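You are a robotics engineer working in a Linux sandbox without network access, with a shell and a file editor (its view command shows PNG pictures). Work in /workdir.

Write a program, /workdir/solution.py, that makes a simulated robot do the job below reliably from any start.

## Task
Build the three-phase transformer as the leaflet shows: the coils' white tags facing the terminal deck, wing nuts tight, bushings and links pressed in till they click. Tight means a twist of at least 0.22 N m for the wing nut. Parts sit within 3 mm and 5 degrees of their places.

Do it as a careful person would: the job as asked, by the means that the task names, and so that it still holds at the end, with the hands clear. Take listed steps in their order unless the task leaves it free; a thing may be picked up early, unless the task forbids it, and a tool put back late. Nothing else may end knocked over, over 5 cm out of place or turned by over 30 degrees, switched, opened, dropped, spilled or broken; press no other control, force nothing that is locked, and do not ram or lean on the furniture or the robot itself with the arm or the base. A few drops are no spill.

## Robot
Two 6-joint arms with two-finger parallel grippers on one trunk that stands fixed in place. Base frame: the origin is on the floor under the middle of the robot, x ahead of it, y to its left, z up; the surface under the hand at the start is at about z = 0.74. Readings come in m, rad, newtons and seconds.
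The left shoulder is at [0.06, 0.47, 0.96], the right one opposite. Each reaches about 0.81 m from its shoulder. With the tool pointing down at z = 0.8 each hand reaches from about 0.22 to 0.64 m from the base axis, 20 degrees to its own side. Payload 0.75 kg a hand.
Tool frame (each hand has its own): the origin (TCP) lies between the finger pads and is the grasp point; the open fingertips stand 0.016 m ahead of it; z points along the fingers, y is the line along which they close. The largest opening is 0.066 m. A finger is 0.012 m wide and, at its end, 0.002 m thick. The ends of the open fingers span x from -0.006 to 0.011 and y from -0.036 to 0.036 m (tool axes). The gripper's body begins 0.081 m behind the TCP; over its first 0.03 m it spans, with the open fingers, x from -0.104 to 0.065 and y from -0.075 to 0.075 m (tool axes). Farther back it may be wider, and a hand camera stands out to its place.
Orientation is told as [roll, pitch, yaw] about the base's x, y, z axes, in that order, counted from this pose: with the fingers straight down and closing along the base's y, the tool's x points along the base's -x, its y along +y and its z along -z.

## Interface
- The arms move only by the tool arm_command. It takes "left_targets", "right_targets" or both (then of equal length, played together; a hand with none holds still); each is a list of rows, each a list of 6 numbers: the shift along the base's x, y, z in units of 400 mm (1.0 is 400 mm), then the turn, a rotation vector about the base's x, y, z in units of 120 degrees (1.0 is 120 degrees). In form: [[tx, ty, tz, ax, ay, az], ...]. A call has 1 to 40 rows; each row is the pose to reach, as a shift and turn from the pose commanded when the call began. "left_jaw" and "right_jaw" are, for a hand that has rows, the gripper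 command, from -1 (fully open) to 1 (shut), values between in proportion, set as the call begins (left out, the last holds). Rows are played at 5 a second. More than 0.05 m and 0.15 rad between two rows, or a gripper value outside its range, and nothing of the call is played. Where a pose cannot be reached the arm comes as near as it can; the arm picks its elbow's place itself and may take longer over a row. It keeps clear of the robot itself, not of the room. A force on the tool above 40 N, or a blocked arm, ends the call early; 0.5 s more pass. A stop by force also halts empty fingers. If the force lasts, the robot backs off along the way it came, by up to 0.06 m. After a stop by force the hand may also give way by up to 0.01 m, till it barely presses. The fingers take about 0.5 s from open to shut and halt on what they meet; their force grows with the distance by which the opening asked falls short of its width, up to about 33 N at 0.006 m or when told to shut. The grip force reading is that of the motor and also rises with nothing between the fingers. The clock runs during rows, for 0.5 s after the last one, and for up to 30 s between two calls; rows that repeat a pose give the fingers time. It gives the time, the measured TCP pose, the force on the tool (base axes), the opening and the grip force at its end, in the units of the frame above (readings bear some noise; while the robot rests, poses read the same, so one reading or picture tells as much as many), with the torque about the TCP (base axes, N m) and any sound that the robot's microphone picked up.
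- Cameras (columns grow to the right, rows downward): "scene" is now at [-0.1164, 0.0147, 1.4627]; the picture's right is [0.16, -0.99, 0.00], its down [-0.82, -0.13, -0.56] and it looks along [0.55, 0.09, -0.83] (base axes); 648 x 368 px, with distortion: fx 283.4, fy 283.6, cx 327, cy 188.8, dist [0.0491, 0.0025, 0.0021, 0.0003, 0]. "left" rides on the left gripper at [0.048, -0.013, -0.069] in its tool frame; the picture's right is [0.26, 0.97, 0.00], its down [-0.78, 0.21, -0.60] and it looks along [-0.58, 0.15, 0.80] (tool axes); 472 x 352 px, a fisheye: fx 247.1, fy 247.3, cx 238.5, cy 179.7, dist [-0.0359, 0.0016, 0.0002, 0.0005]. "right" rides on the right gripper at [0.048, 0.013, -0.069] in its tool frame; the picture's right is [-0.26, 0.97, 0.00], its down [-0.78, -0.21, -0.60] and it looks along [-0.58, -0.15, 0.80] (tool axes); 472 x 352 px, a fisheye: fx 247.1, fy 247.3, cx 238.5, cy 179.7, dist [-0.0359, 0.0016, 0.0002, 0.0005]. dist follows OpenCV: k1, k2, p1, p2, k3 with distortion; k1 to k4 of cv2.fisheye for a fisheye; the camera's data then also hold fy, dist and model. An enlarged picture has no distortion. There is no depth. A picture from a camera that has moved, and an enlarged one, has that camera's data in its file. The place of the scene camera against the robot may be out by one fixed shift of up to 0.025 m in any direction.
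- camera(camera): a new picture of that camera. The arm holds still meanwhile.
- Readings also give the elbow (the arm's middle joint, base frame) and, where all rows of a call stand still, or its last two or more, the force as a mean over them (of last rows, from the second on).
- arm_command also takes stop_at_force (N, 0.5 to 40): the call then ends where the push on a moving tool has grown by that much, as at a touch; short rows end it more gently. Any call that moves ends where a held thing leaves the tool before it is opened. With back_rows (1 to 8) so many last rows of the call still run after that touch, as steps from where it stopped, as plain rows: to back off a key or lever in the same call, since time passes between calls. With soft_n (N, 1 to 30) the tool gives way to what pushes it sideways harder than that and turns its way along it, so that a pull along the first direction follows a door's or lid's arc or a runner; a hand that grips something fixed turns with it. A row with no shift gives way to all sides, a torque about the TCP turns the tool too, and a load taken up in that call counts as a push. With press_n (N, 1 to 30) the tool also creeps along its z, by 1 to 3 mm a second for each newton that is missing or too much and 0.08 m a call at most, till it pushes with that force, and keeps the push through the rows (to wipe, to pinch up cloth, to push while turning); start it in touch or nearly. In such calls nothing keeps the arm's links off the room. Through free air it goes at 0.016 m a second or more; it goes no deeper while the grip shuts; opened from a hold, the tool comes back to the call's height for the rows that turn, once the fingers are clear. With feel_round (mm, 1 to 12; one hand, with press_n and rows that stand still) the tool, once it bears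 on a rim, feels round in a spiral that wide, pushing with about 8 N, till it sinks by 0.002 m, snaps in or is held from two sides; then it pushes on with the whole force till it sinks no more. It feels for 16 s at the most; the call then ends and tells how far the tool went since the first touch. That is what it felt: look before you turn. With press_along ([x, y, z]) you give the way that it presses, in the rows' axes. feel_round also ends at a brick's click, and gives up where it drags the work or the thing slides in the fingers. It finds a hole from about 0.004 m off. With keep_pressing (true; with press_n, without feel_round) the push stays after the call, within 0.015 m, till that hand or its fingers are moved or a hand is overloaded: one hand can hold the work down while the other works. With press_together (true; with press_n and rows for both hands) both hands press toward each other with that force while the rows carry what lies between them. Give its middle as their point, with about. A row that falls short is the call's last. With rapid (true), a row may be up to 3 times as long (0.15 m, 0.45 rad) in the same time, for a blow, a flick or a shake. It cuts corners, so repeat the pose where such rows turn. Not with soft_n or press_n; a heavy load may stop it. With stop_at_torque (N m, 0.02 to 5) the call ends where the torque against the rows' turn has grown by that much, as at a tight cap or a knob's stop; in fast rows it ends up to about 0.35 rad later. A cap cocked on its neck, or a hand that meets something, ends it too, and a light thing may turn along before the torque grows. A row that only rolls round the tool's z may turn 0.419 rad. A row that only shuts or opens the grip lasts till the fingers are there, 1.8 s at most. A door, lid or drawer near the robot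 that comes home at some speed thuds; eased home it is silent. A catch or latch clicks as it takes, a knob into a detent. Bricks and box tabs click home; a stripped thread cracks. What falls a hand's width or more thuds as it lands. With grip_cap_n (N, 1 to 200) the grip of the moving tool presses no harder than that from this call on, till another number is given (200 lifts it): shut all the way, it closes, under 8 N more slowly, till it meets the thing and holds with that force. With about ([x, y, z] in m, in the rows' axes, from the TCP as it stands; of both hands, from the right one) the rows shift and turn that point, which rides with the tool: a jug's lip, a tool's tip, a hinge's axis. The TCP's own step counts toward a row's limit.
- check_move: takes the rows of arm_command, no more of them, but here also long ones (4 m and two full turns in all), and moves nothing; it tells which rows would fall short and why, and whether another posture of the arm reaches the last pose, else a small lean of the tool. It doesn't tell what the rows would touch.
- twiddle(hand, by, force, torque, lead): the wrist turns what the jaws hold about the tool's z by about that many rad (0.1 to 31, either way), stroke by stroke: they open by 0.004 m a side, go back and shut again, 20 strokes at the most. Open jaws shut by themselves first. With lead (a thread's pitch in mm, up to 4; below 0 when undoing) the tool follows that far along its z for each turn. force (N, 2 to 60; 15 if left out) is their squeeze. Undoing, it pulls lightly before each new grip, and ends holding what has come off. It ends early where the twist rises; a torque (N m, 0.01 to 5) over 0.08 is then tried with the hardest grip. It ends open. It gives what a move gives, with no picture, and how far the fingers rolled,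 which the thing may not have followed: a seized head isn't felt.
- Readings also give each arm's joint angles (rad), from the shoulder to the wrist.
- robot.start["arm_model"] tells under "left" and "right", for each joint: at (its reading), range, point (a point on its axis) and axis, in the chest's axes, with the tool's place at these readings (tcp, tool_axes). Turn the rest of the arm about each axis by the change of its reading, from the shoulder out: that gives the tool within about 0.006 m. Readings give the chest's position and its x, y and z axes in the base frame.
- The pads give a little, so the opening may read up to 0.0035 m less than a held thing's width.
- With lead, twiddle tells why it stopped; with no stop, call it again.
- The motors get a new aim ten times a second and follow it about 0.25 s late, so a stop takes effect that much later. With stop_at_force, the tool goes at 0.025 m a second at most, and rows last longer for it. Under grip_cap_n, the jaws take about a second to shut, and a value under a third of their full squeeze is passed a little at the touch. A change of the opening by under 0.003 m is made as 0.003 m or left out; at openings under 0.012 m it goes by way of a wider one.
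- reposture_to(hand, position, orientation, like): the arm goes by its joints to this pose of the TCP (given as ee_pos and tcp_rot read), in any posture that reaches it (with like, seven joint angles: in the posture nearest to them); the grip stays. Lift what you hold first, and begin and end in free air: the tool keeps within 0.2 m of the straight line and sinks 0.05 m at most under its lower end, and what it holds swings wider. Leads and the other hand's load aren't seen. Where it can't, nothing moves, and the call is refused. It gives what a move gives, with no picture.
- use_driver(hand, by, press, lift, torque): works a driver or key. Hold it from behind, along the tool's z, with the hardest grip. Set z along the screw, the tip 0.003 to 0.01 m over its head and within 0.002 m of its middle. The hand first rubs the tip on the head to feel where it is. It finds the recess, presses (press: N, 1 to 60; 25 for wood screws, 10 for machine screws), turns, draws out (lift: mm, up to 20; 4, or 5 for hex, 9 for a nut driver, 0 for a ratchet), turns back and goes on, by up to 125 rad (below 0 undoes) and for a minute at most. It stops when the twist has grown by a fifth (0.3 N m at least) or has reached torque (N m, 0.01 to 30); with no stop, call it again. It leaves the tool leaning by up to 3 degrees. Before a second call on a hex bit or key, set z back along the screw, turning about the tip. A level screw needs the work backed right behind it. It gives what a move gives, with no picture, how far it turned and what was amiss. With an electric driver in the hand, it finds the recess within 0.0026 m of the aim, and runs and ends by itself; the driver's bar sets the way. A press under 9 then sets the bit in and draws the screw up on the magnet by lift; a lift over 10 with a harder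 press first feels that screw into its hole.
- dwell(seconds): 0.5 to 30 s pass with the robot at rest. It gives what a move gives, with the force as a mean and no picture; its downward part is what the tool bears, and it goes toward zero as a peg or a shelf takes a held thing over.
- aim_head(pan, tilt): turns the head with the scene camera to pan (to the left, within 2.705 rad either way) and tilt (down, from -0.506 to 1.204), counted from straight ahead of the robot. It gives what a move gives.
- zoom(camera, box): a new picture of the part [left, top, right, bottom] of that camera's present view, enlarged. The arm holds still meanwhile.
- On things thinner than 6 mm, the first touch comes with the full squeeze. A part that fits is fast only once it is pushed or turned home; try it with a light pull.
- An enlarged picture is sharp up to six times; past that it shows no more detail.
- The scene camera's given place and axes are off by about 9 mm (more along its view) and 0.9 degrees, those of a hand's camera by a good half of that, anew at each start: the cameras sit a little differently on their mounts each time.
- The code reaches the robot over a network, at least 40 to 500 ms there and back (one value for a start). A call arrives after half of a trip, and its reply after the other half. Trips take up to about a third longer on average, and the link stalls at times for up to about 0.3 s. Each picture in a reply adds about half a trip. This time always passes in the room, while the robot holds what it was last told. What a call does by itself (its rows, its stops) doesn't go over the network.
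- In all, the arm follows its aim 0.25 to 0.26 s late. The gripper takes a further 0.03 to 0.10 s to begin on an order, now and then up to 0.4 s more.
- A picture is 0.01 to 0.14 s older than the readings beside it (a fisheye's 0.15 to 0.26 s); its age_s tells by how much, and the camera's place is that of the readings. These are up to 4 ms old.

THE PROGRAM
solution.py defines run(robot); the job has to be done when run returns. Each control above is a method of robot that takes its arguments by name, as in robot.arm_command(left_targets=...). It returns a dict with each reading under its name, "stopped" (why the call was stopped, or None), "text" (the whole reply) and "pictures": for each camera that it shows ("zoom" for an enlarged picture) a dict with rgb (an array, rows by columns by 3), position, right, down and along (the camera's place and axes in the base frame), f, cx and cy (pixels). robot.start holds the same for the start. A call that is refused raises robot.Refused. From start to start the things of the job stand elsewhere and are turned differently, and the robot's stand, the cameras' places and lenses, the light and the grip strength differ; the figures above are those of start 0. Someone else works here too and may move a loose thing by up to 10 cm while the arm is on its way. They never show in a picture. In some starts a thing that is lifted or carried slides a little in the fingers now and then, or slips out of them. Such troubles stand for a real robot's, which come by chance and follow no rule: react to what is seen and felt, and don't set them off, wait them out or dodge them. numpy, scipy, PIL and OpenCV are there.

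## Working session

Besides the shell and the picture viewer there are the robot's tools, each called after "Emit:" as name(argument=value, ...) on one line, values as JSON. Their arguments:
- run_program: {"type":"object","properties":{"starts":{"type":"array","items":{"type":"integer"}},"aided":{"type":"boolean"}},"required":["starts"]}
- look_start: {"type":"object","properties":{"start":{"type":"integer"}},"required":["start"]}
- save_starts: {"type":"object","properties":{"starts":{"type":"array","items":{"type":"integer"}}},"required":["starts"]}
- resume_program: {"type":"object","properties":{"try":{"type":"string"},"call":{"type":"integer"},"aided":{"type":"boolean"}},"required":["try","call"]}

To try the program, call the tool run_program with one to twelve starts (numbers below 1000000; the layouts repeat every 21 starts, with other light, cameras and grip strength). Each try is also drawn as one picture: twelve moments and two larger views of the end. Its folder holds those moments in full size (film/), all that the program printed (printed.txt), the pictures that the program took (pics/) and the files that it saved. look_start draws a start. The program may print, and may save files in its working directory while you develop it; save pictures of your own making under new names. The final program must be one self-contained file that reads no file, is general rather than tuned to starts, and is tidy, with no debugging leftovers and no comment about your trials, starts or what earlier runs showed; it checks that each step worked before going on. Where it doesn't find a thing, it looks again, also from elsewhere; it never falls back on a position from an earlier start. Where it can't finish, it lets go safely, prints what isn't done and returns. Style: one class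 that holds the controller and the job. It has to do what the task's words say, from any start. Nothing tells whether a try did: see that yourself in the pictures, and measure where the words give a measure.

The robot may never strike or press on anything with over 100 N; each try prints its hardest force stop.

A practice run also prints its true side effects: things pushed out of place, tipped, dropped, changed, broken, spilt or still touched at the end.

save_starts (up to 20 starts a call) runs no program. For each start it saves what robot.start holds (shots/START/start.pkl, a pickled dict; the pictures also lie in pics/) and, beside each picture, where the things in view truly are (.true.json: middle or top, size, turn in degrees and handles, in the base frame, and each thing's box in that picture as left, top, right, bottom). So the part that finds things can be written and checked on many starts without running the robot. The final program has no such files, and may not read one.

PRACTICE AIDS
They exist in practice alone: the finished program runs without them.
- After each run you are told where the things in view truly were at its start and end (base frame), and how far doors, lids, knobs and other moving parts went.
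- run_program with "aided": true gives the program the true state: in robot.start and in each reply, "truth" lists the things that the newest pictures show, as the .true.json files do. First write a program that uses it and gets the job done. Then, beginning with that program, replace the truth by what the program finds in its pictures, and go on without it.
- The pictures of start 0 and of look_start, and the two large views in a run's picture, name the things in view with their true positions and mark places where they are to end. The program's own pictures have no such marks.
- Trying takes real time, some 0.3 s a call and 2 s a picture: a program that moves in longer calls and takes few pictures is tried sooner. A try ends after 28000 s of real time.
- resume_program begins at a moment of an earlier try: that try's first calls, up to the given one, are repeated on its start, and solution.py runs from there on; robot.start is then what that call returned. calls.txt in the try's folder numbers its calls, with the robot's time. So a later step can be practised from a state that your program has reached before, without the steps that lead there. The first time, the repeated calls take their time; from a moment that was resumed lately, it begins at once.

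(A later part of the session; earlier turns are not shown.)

View /workdir/v/t0.png

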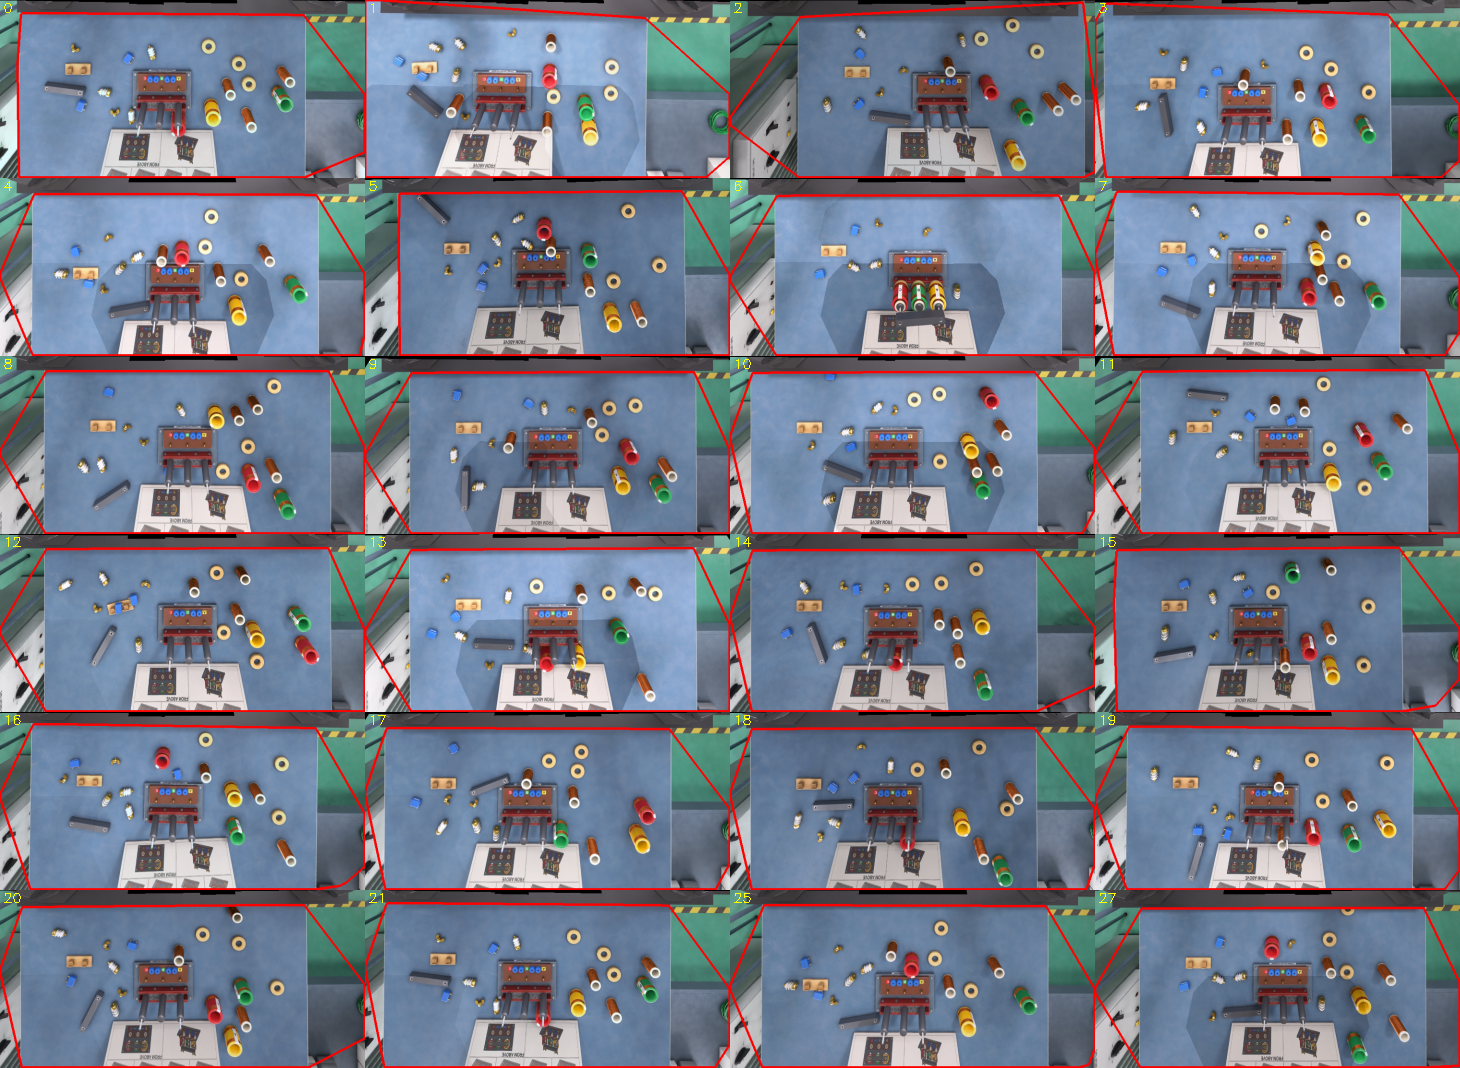

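```bash
cd /workdir && wc -l src/*.py && cat build.sh && cat exp/full.py
```

```text
    42 src/consts.py
   337 src/control.py
   184 src/finding.py
   112 src/grips.py
   213 src/handling.py
    11 src/head.py
   127 src/job.py
   142 src/kin.py
   116 src/models.py
   182 src/mounting.py
   317 src/planning.py
   150 src/raking.py
   151 src/shapes.py
   105 src/survey.py
   188 src/vision.py
  2377 total
#!/bin/bash
# build.sh [experiment file]  -> solution.py (dev build if an experiment is given)
cd /workdir
P=""; for f in head kin shapes vision models consts grips finding control survey planning handling raking mounting job; do [ -f src/$f.py ] && P="$P src/$f.py"; done
python - $1 $P <<'F'
import sys
a=sys.argv[1:]; exp=a.pop(0) if not a[0].startswith('src/') else None
out=''
for f in a:
    t=open(f).read().strip('\n')
    out+=('' if not out else '\n\n' if t.startswith('    ') or f.endswith(('kin.py','consts.py')) else '\n\n\n')+t
out+='\n'+(open('tools/dev.py').read()+'\n\n'+open('exp/common.py').read()+'\n\n'+open(exp).read() if exp else '\n\ndef run(robot):\n    TransformerBuilder(robot).build()\n')
compile(out,'solution.py','exec'); open('solution.py','w').write(out)
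F
def experiment(s):
    s.build()
```

```bash
cd /workdir && cat src/finding.py && cat tools/tt.py
```

```text
# ---------------------------------------------------------------- finding things on the table

CELL = 0.002
MAP_X, MAP_Y = np.arange(0.16, 0.9, CELL), np.arange(-0.76, 0.76, CELL)


def resting(kind, up, place, yaw):
    """The pose of a part that lies on the table with its direction up on top and its middle over the place."""
    body = SHAPES[kind]
    tipped = spin(0, np.arccos(up[2])) if abs(up[2]) > 0.99 else turn(unit(np.cross(up, Z)) * np.arccos(up[2]))
    rotation = spin(2, yaw) @ tipped
    return pose((*(place[:2] - (rotation @ body.middle)[:2]), TABLE - (body.corners @ up).min()), rotation)


def heading_of(where):
    return np.arctan2(where[1, 0], where[0, 0])


def grounded(kind, where):
    """This pose of a part, raised or lowered till it touches the table."""
    return pose((TABLE - apply(where, SHAPES[kind].corners)[:, 2].min()) * Z) @ where


def settled(kind, where):
    """The pose in which a part rests on the table, if the fitted one is near to that."""
    up = where[:3, np.argmax(np.abs(where[2, :3]))]
    lean = np.cross(up * np.sign(up[2]), Z)
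    if kind in WEIGHTS and np.linalg.norm(lean) < 0.08:
        where = nudged(where, np.r_[0, 0, 0, lean], apply(where, SHAPES[kind].middle))
    where = rocked(kind, where, [0.0])[0]
    return grounded(kind, where) if (where - grounded(kind, where))[2, 3] < 0.004 else where


def rocked(kind, where, angles):
    """The poses of a wing nut that lies on its side, rocked by these angles from level; any other pose stays as it is."""
    if kind != "nut" or abs(where[2, 1]) < 0.8:
        return [where]
    return [where @ pose(rotation=spin(2, angle - np.arctan(where[2, 0] / where[2, 1]))) for angle in angles]


def cells_of(points):
    """The cells of the table's map under these points."""
    cells = ((points[..., :2] - (MAP_X[0], MAP_Y[0])) / CELL).round()
    return np.clip(cells, 0, (len(MAP_X) - 1, len(MAP_Y) - 1)).astype(np.int32)


def middle_of(part):
    return apply(part.where, SHAPES[part.kind].middle)


def covered(view, others):
    """A mask of what these things cover in the view."""
    mask = np.zeros(view.rgb.shape[:2], np.float32)
    for body, where, _ in others:
        for solid in body.solids:
            pixels, depth = project(view, apply(where, solid))
            if depth.min() > 0.01:
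                cv2.fillConvexPoly(mask, cv2.convexHull(pixels.round().astype(np.int32)), 1.0)
    return cv2.dilate(mask, np.ones((5, 5)))


def table_map(views, height, others):
    """The views' colours, seen from above at that height over the table, and which view shows each cell (or -1)."""
    cells = np.stack(np.meshgrid(MAP_X, MAP_Y, [TABLE + height], indexing="ij"), -1)[:, :, 0]
    colours, source, best = np.zeros(cells.shape, np.float32), np.full(cells.shape[:2], -1), np.zeros(cells.shape[:2])
    for i, view in enumerate(views):
        pixels, depth = project(view, cells)
        inside = np.minimum(pixels, view.size - 1 - pixels).min(-1) * depth / view.f * (depth > 0.03)
        better = (inside > best) & (sample(covered(view, others), pixels) == 0)
        colours[better], source[better] = sample(smoothed(view, 0.7), pixels)[better], i
        best[better] = inside[better]
    return colours, source


def bare_table(colours, source):
    return likeness(tint(colours), PAINTS.index("table")) * (source >= 0)


def table_top(views):
    """A mask of the map's cells that belong to the table."""
    bare = cv2.blur(bare_table(*table_map(views, 0.0, ())), (5, 5)) > 0.4
    _, labels = cv2.connectedComponents(cv2.erode(bare.astype(np.uint8), np.ones((5, 5))))
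    middle = np.bincount(labels[(labels > 0) & (np.abs(MAP_Y) < 0.4)], minlength=2)
    cells = np.argwhere(np.isin(labels, np.nonzero(middle > 0.1 * middle.max())[0]))
    return cv2.fillConvexPoly(np.zeros(bare.shape, np.uint8), cv2.convexHull(cells[:, ::-1].astype(np.int32)), 1)


def blots(views, kind, top, others):
    """Places on the table's top where the views show much of the kind's paint, each with the view that shows it."""
    body, paint = SHAPES[kind], KIT[kind].paint
    colours, source = table_map(views, np.ptp(body.corners @ KIT[kind].ups[0]) * 0.6, others)
    alike, bare, light = likeness(tint(colours), paint) * (source >= 0) * top, bare_table(colours, source), colours.max(-1)
    shade = light / (cv2.blur(bare * light, (61, 61)) / (cv2.blur(bare, (61, 61)) + 1e-4) + 1e-4)
    alike *= {"white": np.clip((shade - 0.8) * 3, 0, 1), "grey": np.clip((1.1 - shade) * 5, 0, 1)}.get(PAINTS[paint], 1)
    spread = np.sort(np.ptp(body.corners, axis=0))[1] / CELL
    near, wide = (cv2.GaussianBlur(alike, (0, 0), share * spread) for share in (0.35, 1.2))
    strength = near - 0.7 * wide
    rows, columns = np.nonzero((strength >= cv2.dilate(strength, np.ones((15, 15)))) & (strength > 0.04))
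    source = cv2.dilate(source.astype(np.int16), np.ones((21, 21))) * (source < 0) + source * (source >= 0)
    return [(np.array([MAP_X[rows[i]], MAP_Y[columns[i]]]), views[source[rows[i], columns[i]]])
            for i in np.argsort(-strength[rows, columns])]


def tag_turn(view, body, where, others):
    """The turn about a coil's axis that brings its tag onto the view's white, how clearly, and the rim's share in sight."""
    turns = pose(rotation=spin(2, np.arange(180) * np.pi / 90))
    profile = np.array([(r, 0, 56.3) for r in (24, 25.5, 27)] + [(29.4, 0, z) for z in (53, 50, 47, 40, 18, 14, 8, 4)]) * MM
    points, normals = (np.einsum("aij,pj->api", (where @ turns)[:, :3, :3], rows).reshape(-1, 3)
                       for rows in (profile, np.array([Z] * 3 + [X] * 8)))
    points += where[:3, 3]
    pixels, facing = project(view, points)[0], (unit(view.where[:3, 3] - points) * normals).sum(1)
    seen = ((pixels > 1) & (pixels < view.size - 2)).all(1) & (facing > np.where(normals @ where[:3, 2] > 0.5, 0.25, 0.45))
    for blocker, place, grow in [(body, where, -0.0012)] + list(others):
        seen &= ~hidden(view.where[:3, 3], points, blocker, place, grow)
    colours = sample(smoothed(view, 0.7), pixels.reshape(180, -1, 2))
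    white = likeness(tint(colours), PAINTS.index("white")) * np.clip((colours.min(-1) - 0.15) * 6, 0, 1)
    seen = seen.reshape(180, -1) * 1.0

    def around(values, half):
        return sum(np.roll(values, shift, 0) for shift in range(-half, half + 1))

    on, count = around(white * seen, 7), around(seen, 7)
    beside, rest = around(white * seen, 16) - on, around(seen, 16) - count
    stripe = (on - count * beside / np.maximum(rest, 1)) * (rest > 3)
    gain = stripe @ np.where(profile[:, 2] > 0.01, 1, -1) / np.sqrt(15 * count.sum(1) + 200)
    return turns[np.argmax(gain)], gain.max(), seen[:, :3].mean()


def fit_part(views, kind, start, expected, prior, others, reaches):
    """Fit a part to the views; a turned part is not let spin, except that a coil follows its tag, also upside down."""
    body, axis, tag = SHAPES[kind], np.r_[0, 0, 0, expected[:3, 2]], 0.0
    fit = refine(views, body, start, expected, prior + np.outer(axis, axis) * 1e5 * (kind in TURNED), others, reaches)
    if kind in COILS:
        spun, tag, rim = tag_turn(views[0], body, fit.where, others)
        other_spun, other_tag, _ = tag_turn(views[0], body, fit.where @ UPENDED, others)
        upended = other_tag > tag + 0.3 or rim > 0.95 and tag < 0.05
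        spun, tag = (UPENDED @ other_spun, other_tag) if upended else (spun, tag)
        if upended or tag > 0.3:
            other = refine(views, body, fit.where @ spun, expected @ spun, prior + np.outer(axis, axis) * 1e3, others,
                           reaches[-4:])
            fit = other if other.score > fit.score - 0.04 else fit
    fit.kind, fit.tag = kind, tag
    return fit


def match(view, kind, place, ups, others, radius):
    """The best fit to the view of a part of this kind that lies within radius of the place."""
    body, eye, tries = SHAPES[kind], view.where[:3, 3], []
    for up in ups:
        copies = 1 if abs(up[2]) < 0.99 else 24 if kind in TURNED else 2
        for yaw in np.arange(0, 2 * np.pi / copies - 0.01, np.pi / 12 if body.reach < 0.055 else np.pi / 24):
            where = resting(kind, up, place, yaw)
            slid, strength = slide(view, body, where, radius, others)
            ray, middle = apply(slid, body.middle) - eye, apply(where, body.middle)
            tries.append((strength, pose(eye + ray * (middle - eye)[2] / ray[2] - middle) @ where))
    fits = []
    for _, where in sorted(tries, key=lambda entry: -entry[0])[:4]:
        fit = fit_part([view], kind, where, where, belief((15, 15, 3), (2, 2, 20)), others, (7, 5, 4, 3, 3))
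        whole = len(outline(view, body, fit.where).index)
        fit.merit = fit.support / (0.7 * fit.count + 0.3 * whole + 5)
        fits.append(fit)
    return max(fits, key=lambda fit: fit.merit)


def overlap(kind, where, things):
    """How deep a part at this pose would lie within these things."""
    points = apply(where, SHAPES[kind].corners * 0.9 + SHAPES[kind].middle * 0.1)
    return -clearance(points, np.zeros(len(points)), things, 0.001)


def seek(views, kind, count, top, others, ups):
    """Up to count parts of this kind that the views show beside the other things."""
    fits, radius = [], max(0.012, 0.5 * SHAPES[kind].reach)
    for place, view in blots(views, kind, top, others)[:count + 5]:
        fits.append(match(view, kind, place, ups, others, radius))
        if fits[-1].merit > 0.3 and radius > 0.02:
            fits.append(match(view, kind, middle_of(fits[-1]), ups, others, 0.012))
    found = []
    for fit in sorted(fits, key=lambda fit: -fit.merit):
        taken = list(others) + [(SHAPES[kind], part.where) for part in found]
        apart = all(np.linalg.norm(middle_of(fit) - middle_of(part)) > 0.015 for part in found)
        if fit.merit > 0.42 and len(found) < count and apart and overlap(kind, fit.where, taken) < 0.004:
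            found.append(fit)
    return found
from off import *
def view_of(r):
    rgb=cv2.imdecode(r['rgb'],1); return SimpleNamespace(rgb=(rgb/255).astype(np.float32),where=r['where'],f=r['f'],centre=r['centre'],size=np.array(rgb.shape[1::-1]),blurred={})
S=pickle.load(open('/workdir/v/surveys.pkl','rb')); ims=[]; labs=[]
for k in sorted(S):
    views=[view_of(r) for r in S[k][:8]]; top=table_top(views); col=np.ascontiguousarray((np.clip(table_map(views,0.0,())[0],0,1)*255).astype(np.uint8))
    cv2.drawContours(col,cv2.findContours(top,cv2.RETR_EXTERNAL,cv2.CHAIN_APPROX_SIMPLE)[0],-1,(255,0,0),3); ims.append(col); labs.append(str(k))
mont(ims,4,'../v/t0.png',labs,0.48)
```

```bash
cd /workdir && cat src/consts.py src/survey.py src/job.py
```

```text
ROW_UNITS = np.array([0.4] * 3 + [np.radians(120)] * 3)
WEIGHTS = {"yoke": 6.3, "inner": 2.0, "green": 2.7, "yellow": 2.7, "red": 2.7}
SHOULDER_STRENGTH, LIFTABLE = 12.2, 0.75
TIGHT = 0.45
STAND_OFF, LIFT, HOVER = 0.045, 0.035, 0.012
PARKED = {hand: solve_arm(hand, pose((0.22, -side * 0.55, 1.12), DOWN)) for hand, side in SIDE.items()}
RELAY_COST = 2.5
SNUG = -0.0035
ASIDES = (0.0, 0.012, -0.012, 0.024, -0.024)
SLIDE_GRID = np.arange(-32, 33) * 0.01
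CUBE = np.array(list(product((-1, 1), repeat=3)))
COILS = ("green", "yellow", "red")
WALLS = {"ring": 0.0208, "inner": 0.0165, **dict.fromkeys(COILS, 0.0248)}
TURNED = COILS + ("ring", "inner", "bushing")
HALF_TURN = [pose(), pose(rotation=spin(2, np.pi))]
UPENDED = pose(0.056 * Z, spin(0, np.pi))
ROUND = [pose(rotation=spin(2, angle)) for angle in np.arange(24) * np.pi / 12]


def kind_of(count, paint, ups, copies):
    """How many the kit holds, the paint to seek, the ways it can lie (its own direction that is up), its symmetry."""
    return SimpleNamespace(count=count, paint=PAINTS.index(paint), ups=ups, copies=np.array(copies))


KIT = {**{paint: kind_of(1, paint, [Z, Y, -Z], [pose()]) for paint in COILS},
       "inner": kind_of(3, "copper", [Z, Y], ROUND), "ring": kind_of(3, "tan", [Z], ROUND),
       "rest": kind_of(1, "tan", [Z], HALF_TURN), "link": kind_of(2, "blue", [Y, X, -Z], HALF_TURN),
       "bushing": kind_of(3, "white", [Y, Z], ROUND), "nut": kind_of(2, "brass", [Y, Z], HALF_TURN),
       "yoke": kind_of(1, "grey", [Z, Y], HALF_TURN)}
LOOSE_KINDS = [kind for kind in KIT if kind != "rest"]


def burden(arm, kind, tools):
    """What it costs to lift this kind of part with the tool at these poses; from 1 on the shoulder may be too weak."""
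    moments = strain(solve_arm(arm.hand, tools), WEIGHTS.get(kind, 0.0))
    return np.maximum(moments - arm.strength + 1.2, 0) * (kind in WEIGHTS)


def require(condition, trouble):
    if not condition:
        raise RuntimeError(trouble)
    # ------------------------------------------------------------ surveying the table

    def find_base(self):
        """Look for the base from the head, in several directions if need be."""
        for pan in (0.0, 0.25, -0.25):
            self.call("aim_head", pan=pan, tilt=0.9)
            self.lenses = dict(self.lenses, scene=self.call("camera", camera="scene")["pictures"]["scene"])
            view = self.scene_view(np.array(list(product((0.36, 0.8), pan + np.array([-0.38, 0.38]), (TABLE, 0.85)))))
            eye, fits = view.where[:3, 3], []
            tries = [slide(view, BASE, pose((x, pan + y, TABLE)), 0.035)
                     for x, y in product(np.arange(0.44, 0.75, 0.06), np.arange(-0.27, 0.28, 0.06))]
            for where, _ in sorted(tries, key=lambda entry: -entry[1])[:5]:
                where = pose(eye + (where[:3, 3] - eye) * (TABLE - eye[2]) / (where[2, 3] - eye[2]))
                fits.append(refine([view], BASE, where, where, belief((30, 30, 1), (0.5, 0.5, 15)), (), (6, 5, 4, 3, 3)))
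            best = max(fits, key=lambda fit: fit.support)
            if best.score > 0.55 and best.support > 150:
                self.base = pose((*best.where[:2, 3], TABLE), spin(2, turn_of(best.where)[2]))
                return True
        return False

    def calibrate(self):
        """Learn where the base stands and how far the arms' and the cameras' readings are out."""
        if not (all(self.park(arm) for arm in self.arms) and self.find_base()):
            return False
        self.fixtures = [PLATFORM, (LEAFLET, self.base), (CLUTTER, pose())]
        for arm in self.arms:
            if not any(self.calibrate_lens(arm, opening) > least for opening, least in ((0.04, 0.8), (0.026, 0.8), (0.04, 0.6))):
                return False
        for arm in self.arms:
            if not (any(self.calibrate_arm(arm) for _ in range(3)) and self.park(arm)):
                return False
        self.fixtures = [PLATFORM, (LEAFLET, self.base)]
        view, where = self.scene_view(apply(self.base, BASE.corners * 1.4)), self.base
        for radius in (0.05, 0.012):
            where = slide(view, BASE, where, radius)[0]
        found = refine([view], BASE, where, where, belief(20, 0.9), (), (10, 8, 6, 4, 3, 3))
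        self.scene_fix = self.base @ inverse(found.where)
        return found.score > 0.5

    def loose(self, kind=None):
        held = [arm.held for arm in self.arms]
        return [p for p in self.parts if p.seat is None and kind in (None, p.kind) and not any(p is h for h in held)]

    def missing(self, kind):
        return KIT[kind].count - sum(part.kind == kind for part in self.parts)

    def forget(self, part):
        self.parts = [p for p in self.parts if p is not part]

    def gather(self, views):
        """Add the parts that these views show and that are not known yet."""
        for usual, kind in product((True, False), KIT):
            if self.missing(kind):
                others = self.blockers() + [(*fixture, 0.0) for fixture in self.fixtures if fixture[0] is not CLUTTER]
                false = [part for part in self.phantoms if part.kind == kind]
                for fit in seek(views, kind, self.missing(kind) + len(false), self.top, others,
                                KIT[kind].ups[:1] if usual else KIT[kind].ups):
                    disproved = sum(np.linalg.norm(middle_of(fit) - middle_of(part)) < 0.012
                                    and abs(fit.where[:3, 2] @ part.where[:3, 2]) > 0.9 for part in false)
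                    if self.missing(kind) and disproved < 2 and fit.merit > 0.6 * usual:
                        self.parts.append(SimpleNamespace(kind=kind, where=fit.where, perch=None, seat=None))

    def survey(self):
        """Look over the whole table from the head and bring the list of loose parts up to date."""
        for arm in self.arms:
            self.park(arm)
        views = [self.scene_view(np.array(list(product(xs, (y - 0.22, y + 0.22), (TABLE, TABLE + 0.06)))))
                 for xs in ((0.18, 0.52), (0.46, 0.82)) for y in (-0.51, -0.17, 0.17, 0.51)]
        if self.top is None:
            self.top = table_top(views)
        for part in self.loose():
            body, others, middle = SHAPES[part.kind], self.blockers(part), middle_of(part)
            view = max(views, key=lambda v: (v.size / 2 - np.abs(project(v, middle)[0] - v.size / 2)).min())
            found = refine([view], body, part.where, part.where, belief(3, 3), others, (6, 4, 3, 3))
            if found.score < 0.45 and found.count > 0.4 * len(outline(view, body, part.where).index):
                self.forget(part)
        self.gather(views)

    def look_down(self, arm, point, halves):
        """Add the parts that the hand's camera shows in a box round the point, seen steeply and past what is in the way."""
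        probes = point + np.array(list(product((-0.4, 0, 0.4), np.linspace(-0.6, 0.6, 7), [0]))) * halves

        def merit(q):
            tool = chain(arm.hand, q)[0]
            eye, covers = (tool @ arm.lens)[:3, 3], [(BASE, self.base), (fingers_shape(round(arm.opening / MM)), tool)]
            covers += [(SHAPES[arm.held.kind], tool @ arm.grip)] if arm.held else []
            return unit(eye - point)[2] - np.any([hidden(eye, probes, *cover, 0.002) for cover in covers], 0).mean()

        postures = self.outlooks(arm, point, (-0.6, 0.7), 0.6 if arm.held else 0.35)
        if len(postures) and self.travel(arm, max(postures, key=merit), 0.025):
            self.gather([self.hand_view(arm, point + CUBE * halves)])

    def search(self, kinds):
        """Look from the hands, behind the base first, till no part of these kinds is missing."""
        points = [apply(self.base, (0.075, y, 0)) for y in (-0.07, 0.07)]
        points += [np.array([x, y, TABLE]) for y in (-0.17, -0.44, 0.17, 0.44) for x in (0.62, 0.36)]
        known, self.fixtures = self.fixtures, self.fixtures + [(CLUTTER, pose())]
        for point in points:
            if not any(map(self.missing, kinds)):
                break
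            arm, other = sorted(self.arms, key=lambda arm: SIDE[arm.hand] * point[1])
            self.park(other)
            self.set_jaws(arm, WIDEST)
            self.look_down(arm, point, (0.14, 0.15, 0))
        self.fixtures = known
    # ------------------------------------------------------------ the job

    def inspect(self, place, part=None):
        """Look at a seat from the head and note the part that is on it; True if that part is well in its place."""
        kind, body, home = place.kind, SHAPES[place.kind], self.base @ place.where
        for arm in self.arms:
            self.park(arm)
        view = self.scene_view(apply(home, body.middle) + (body.reach + 0.02) * CUBE + place.rise / 2 * Z)
        others, prior = self.blockers(part), belief((0.8, 0.8, 4), (3, 3, 15))
        starts = [pose(height * Z, spin(2, yaw)) for height in np.arange(0, place.rise + 0.003, 0.005)
                  for yaw in (np.arange(6) * np.pi / 6 if kind == "nut" else [0])]
        fits = [fit_part([view], kind, home @ start, home @ start, prior, others, (8, 6, 4, 3, 3)) for start in starts]
        found = max(fits, key=lambda fit: fit.score - 0.05 * ((fit.where - home)[2, 3] > 0.003))
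        self.forget(part)
        if found.score < 0.45:
            return False
        error = offset(found.where, home, apply(home, body.middle))
        well = (np.linalg.norm(error[:3] * [1, 1, 0.6]) < 0.0025 and (kind == "nut" or found.where[2, 2] > np.cos(0.07))
                and (len(place.copies) > 2 or abs(error[5]) < np.radians(3.8)) and (kind not in COILS or found.tag > 0.3))
        self.parts.append(SimpleNamespace(kind=kind, where=found.where, perch=place,
                                          seat=place if well and place.fast else None))
        return well and place.fast

    def carry_out(self, move, place=None):
        """Make a planned move, with the other arm out of the way; True if it ends on the seat."""
        self.make_room(move.arm)
        if move.stroke is not None:
            (self.rake_out if move.way == "rake" else self.slide_along)(move)
            return False
        if not self.pick(move):
            return False
        if move.release is None:
            self.set_down(move)
            return False
        try:
            {"nut": self.start_nut, "bushing": self.press_in, "link": self.press_in}.get(place.kind, self.slip_on)(move, place)
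        finally:
            part = move.part
            if move.arm.held and np.linalg.norm((self.tool(move.arm) @ move.arm.grip - move.end)[:2, 3]) < 0.02:
                part.where, part.perch = self.tool(move.arm) @ move.arm.grip, place
                self.hoist(move.arm, self.lift_for(part))
                part.perch = None
        if place.kind == "nut":
            move.part.perch = place
            self.run_down(move.part, place)
        return True

    def free_hands(self):
        """Put down what the hands hold and draw them back."""
        for arm in self.arms:
            for attempt in (self.put_away, self.put_away, self.lower):
                with suppress(*self.troubles):
                    if arm.held:
                        attempt(arm)
            if not self.parked(arm) and self.base is not None:
                self.open_from(arm, self.tool(arm), arm.opening, None)
                self.back_off(arm)

    def recover(self, place):
        """After a step has failed: empty the hands, and look again where everything is."""
        self.free_hands()
        self.survey()
        perched = [part for part in self.loose() if part.perch is place]
        if place and (perched or self.missing(place.kind)):
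            self.inspect(place, *perched)
        self.search(LOOSE_KINDS)

    def fill(self, place):
        """Bring a part to this seat and make it fast there, trying again in other ways if need be."""
        for _ in range(30):
            if any(part.seat is place for part in self.parts):
                return
            move = None
            try:
                if not self.loose(place.kind):
                    self.survey()
                    self.search([place.kind])
                move = self.next_move(place)
                require(move, "no part is within reach")
                if self.carry_out(move, place):
                    require(self.inspect(place, move.part), "the part does not sit right")
            except self.troubles as trouble:
                print(f"{place.kind}: {trouble}")
                if move and move.grip is not None:
                    self.doubts[move.part.kind][move.grip] += 1.0
                self.recover(place)
        require(any(part.seat is place for part in self.parts), f"a {place.kind} could not be fitted")

    def review(self, kinds):
        """Look again at the fitted parts of these kinds, and put right any that was disturbed."""
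        for part in [part for part in self.parts if part.seat and part.kind in kinds]:
            if not self.inspect(part.seat, part):
                self.fill(part.seat)

    def clear_base(self):
        """Move the parts to roomier places that would be hard to take once the build has grown."""
        for _ in range(20):
            self.level_parts()
            hemmed = [part for part in self.loose() if part.kind != "rest" and self.hemmed_in(part)]
            hemmed += 3 * [part for part in hemmed if self.behind_base(part)]
            move = next(filter(None, map(self.plan_shift, hemmed)), None)
            if move is None:
                return
            try:
                self.carry_out(move)
            except self.troubles as trouble:
                print(f"{move.part.kind}: {trouble}")
                self.recover(None)

    def build(self):
        try:
            require(self.calibrate(), "the base was not found")
            self.survey()
            self.search(LOOSE_KINDS)
            self.clear_base()
            for place in self.seats:
                if place.kind == "yoke":
                    self.review(COILS)
                self.fill(place)
            self.review(COILS + ("bushing", "link"))
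        except self.troubles as trouble:
            print(f"Stopped: {trouble}")
            self.free_hands()
        for arm in self.arms:
            self.park(arm)
        left = [place.kind for place in self.open_seats()]
        print(f"Not done: {', '.join(left)}" if left else "The transformer is built.")
```

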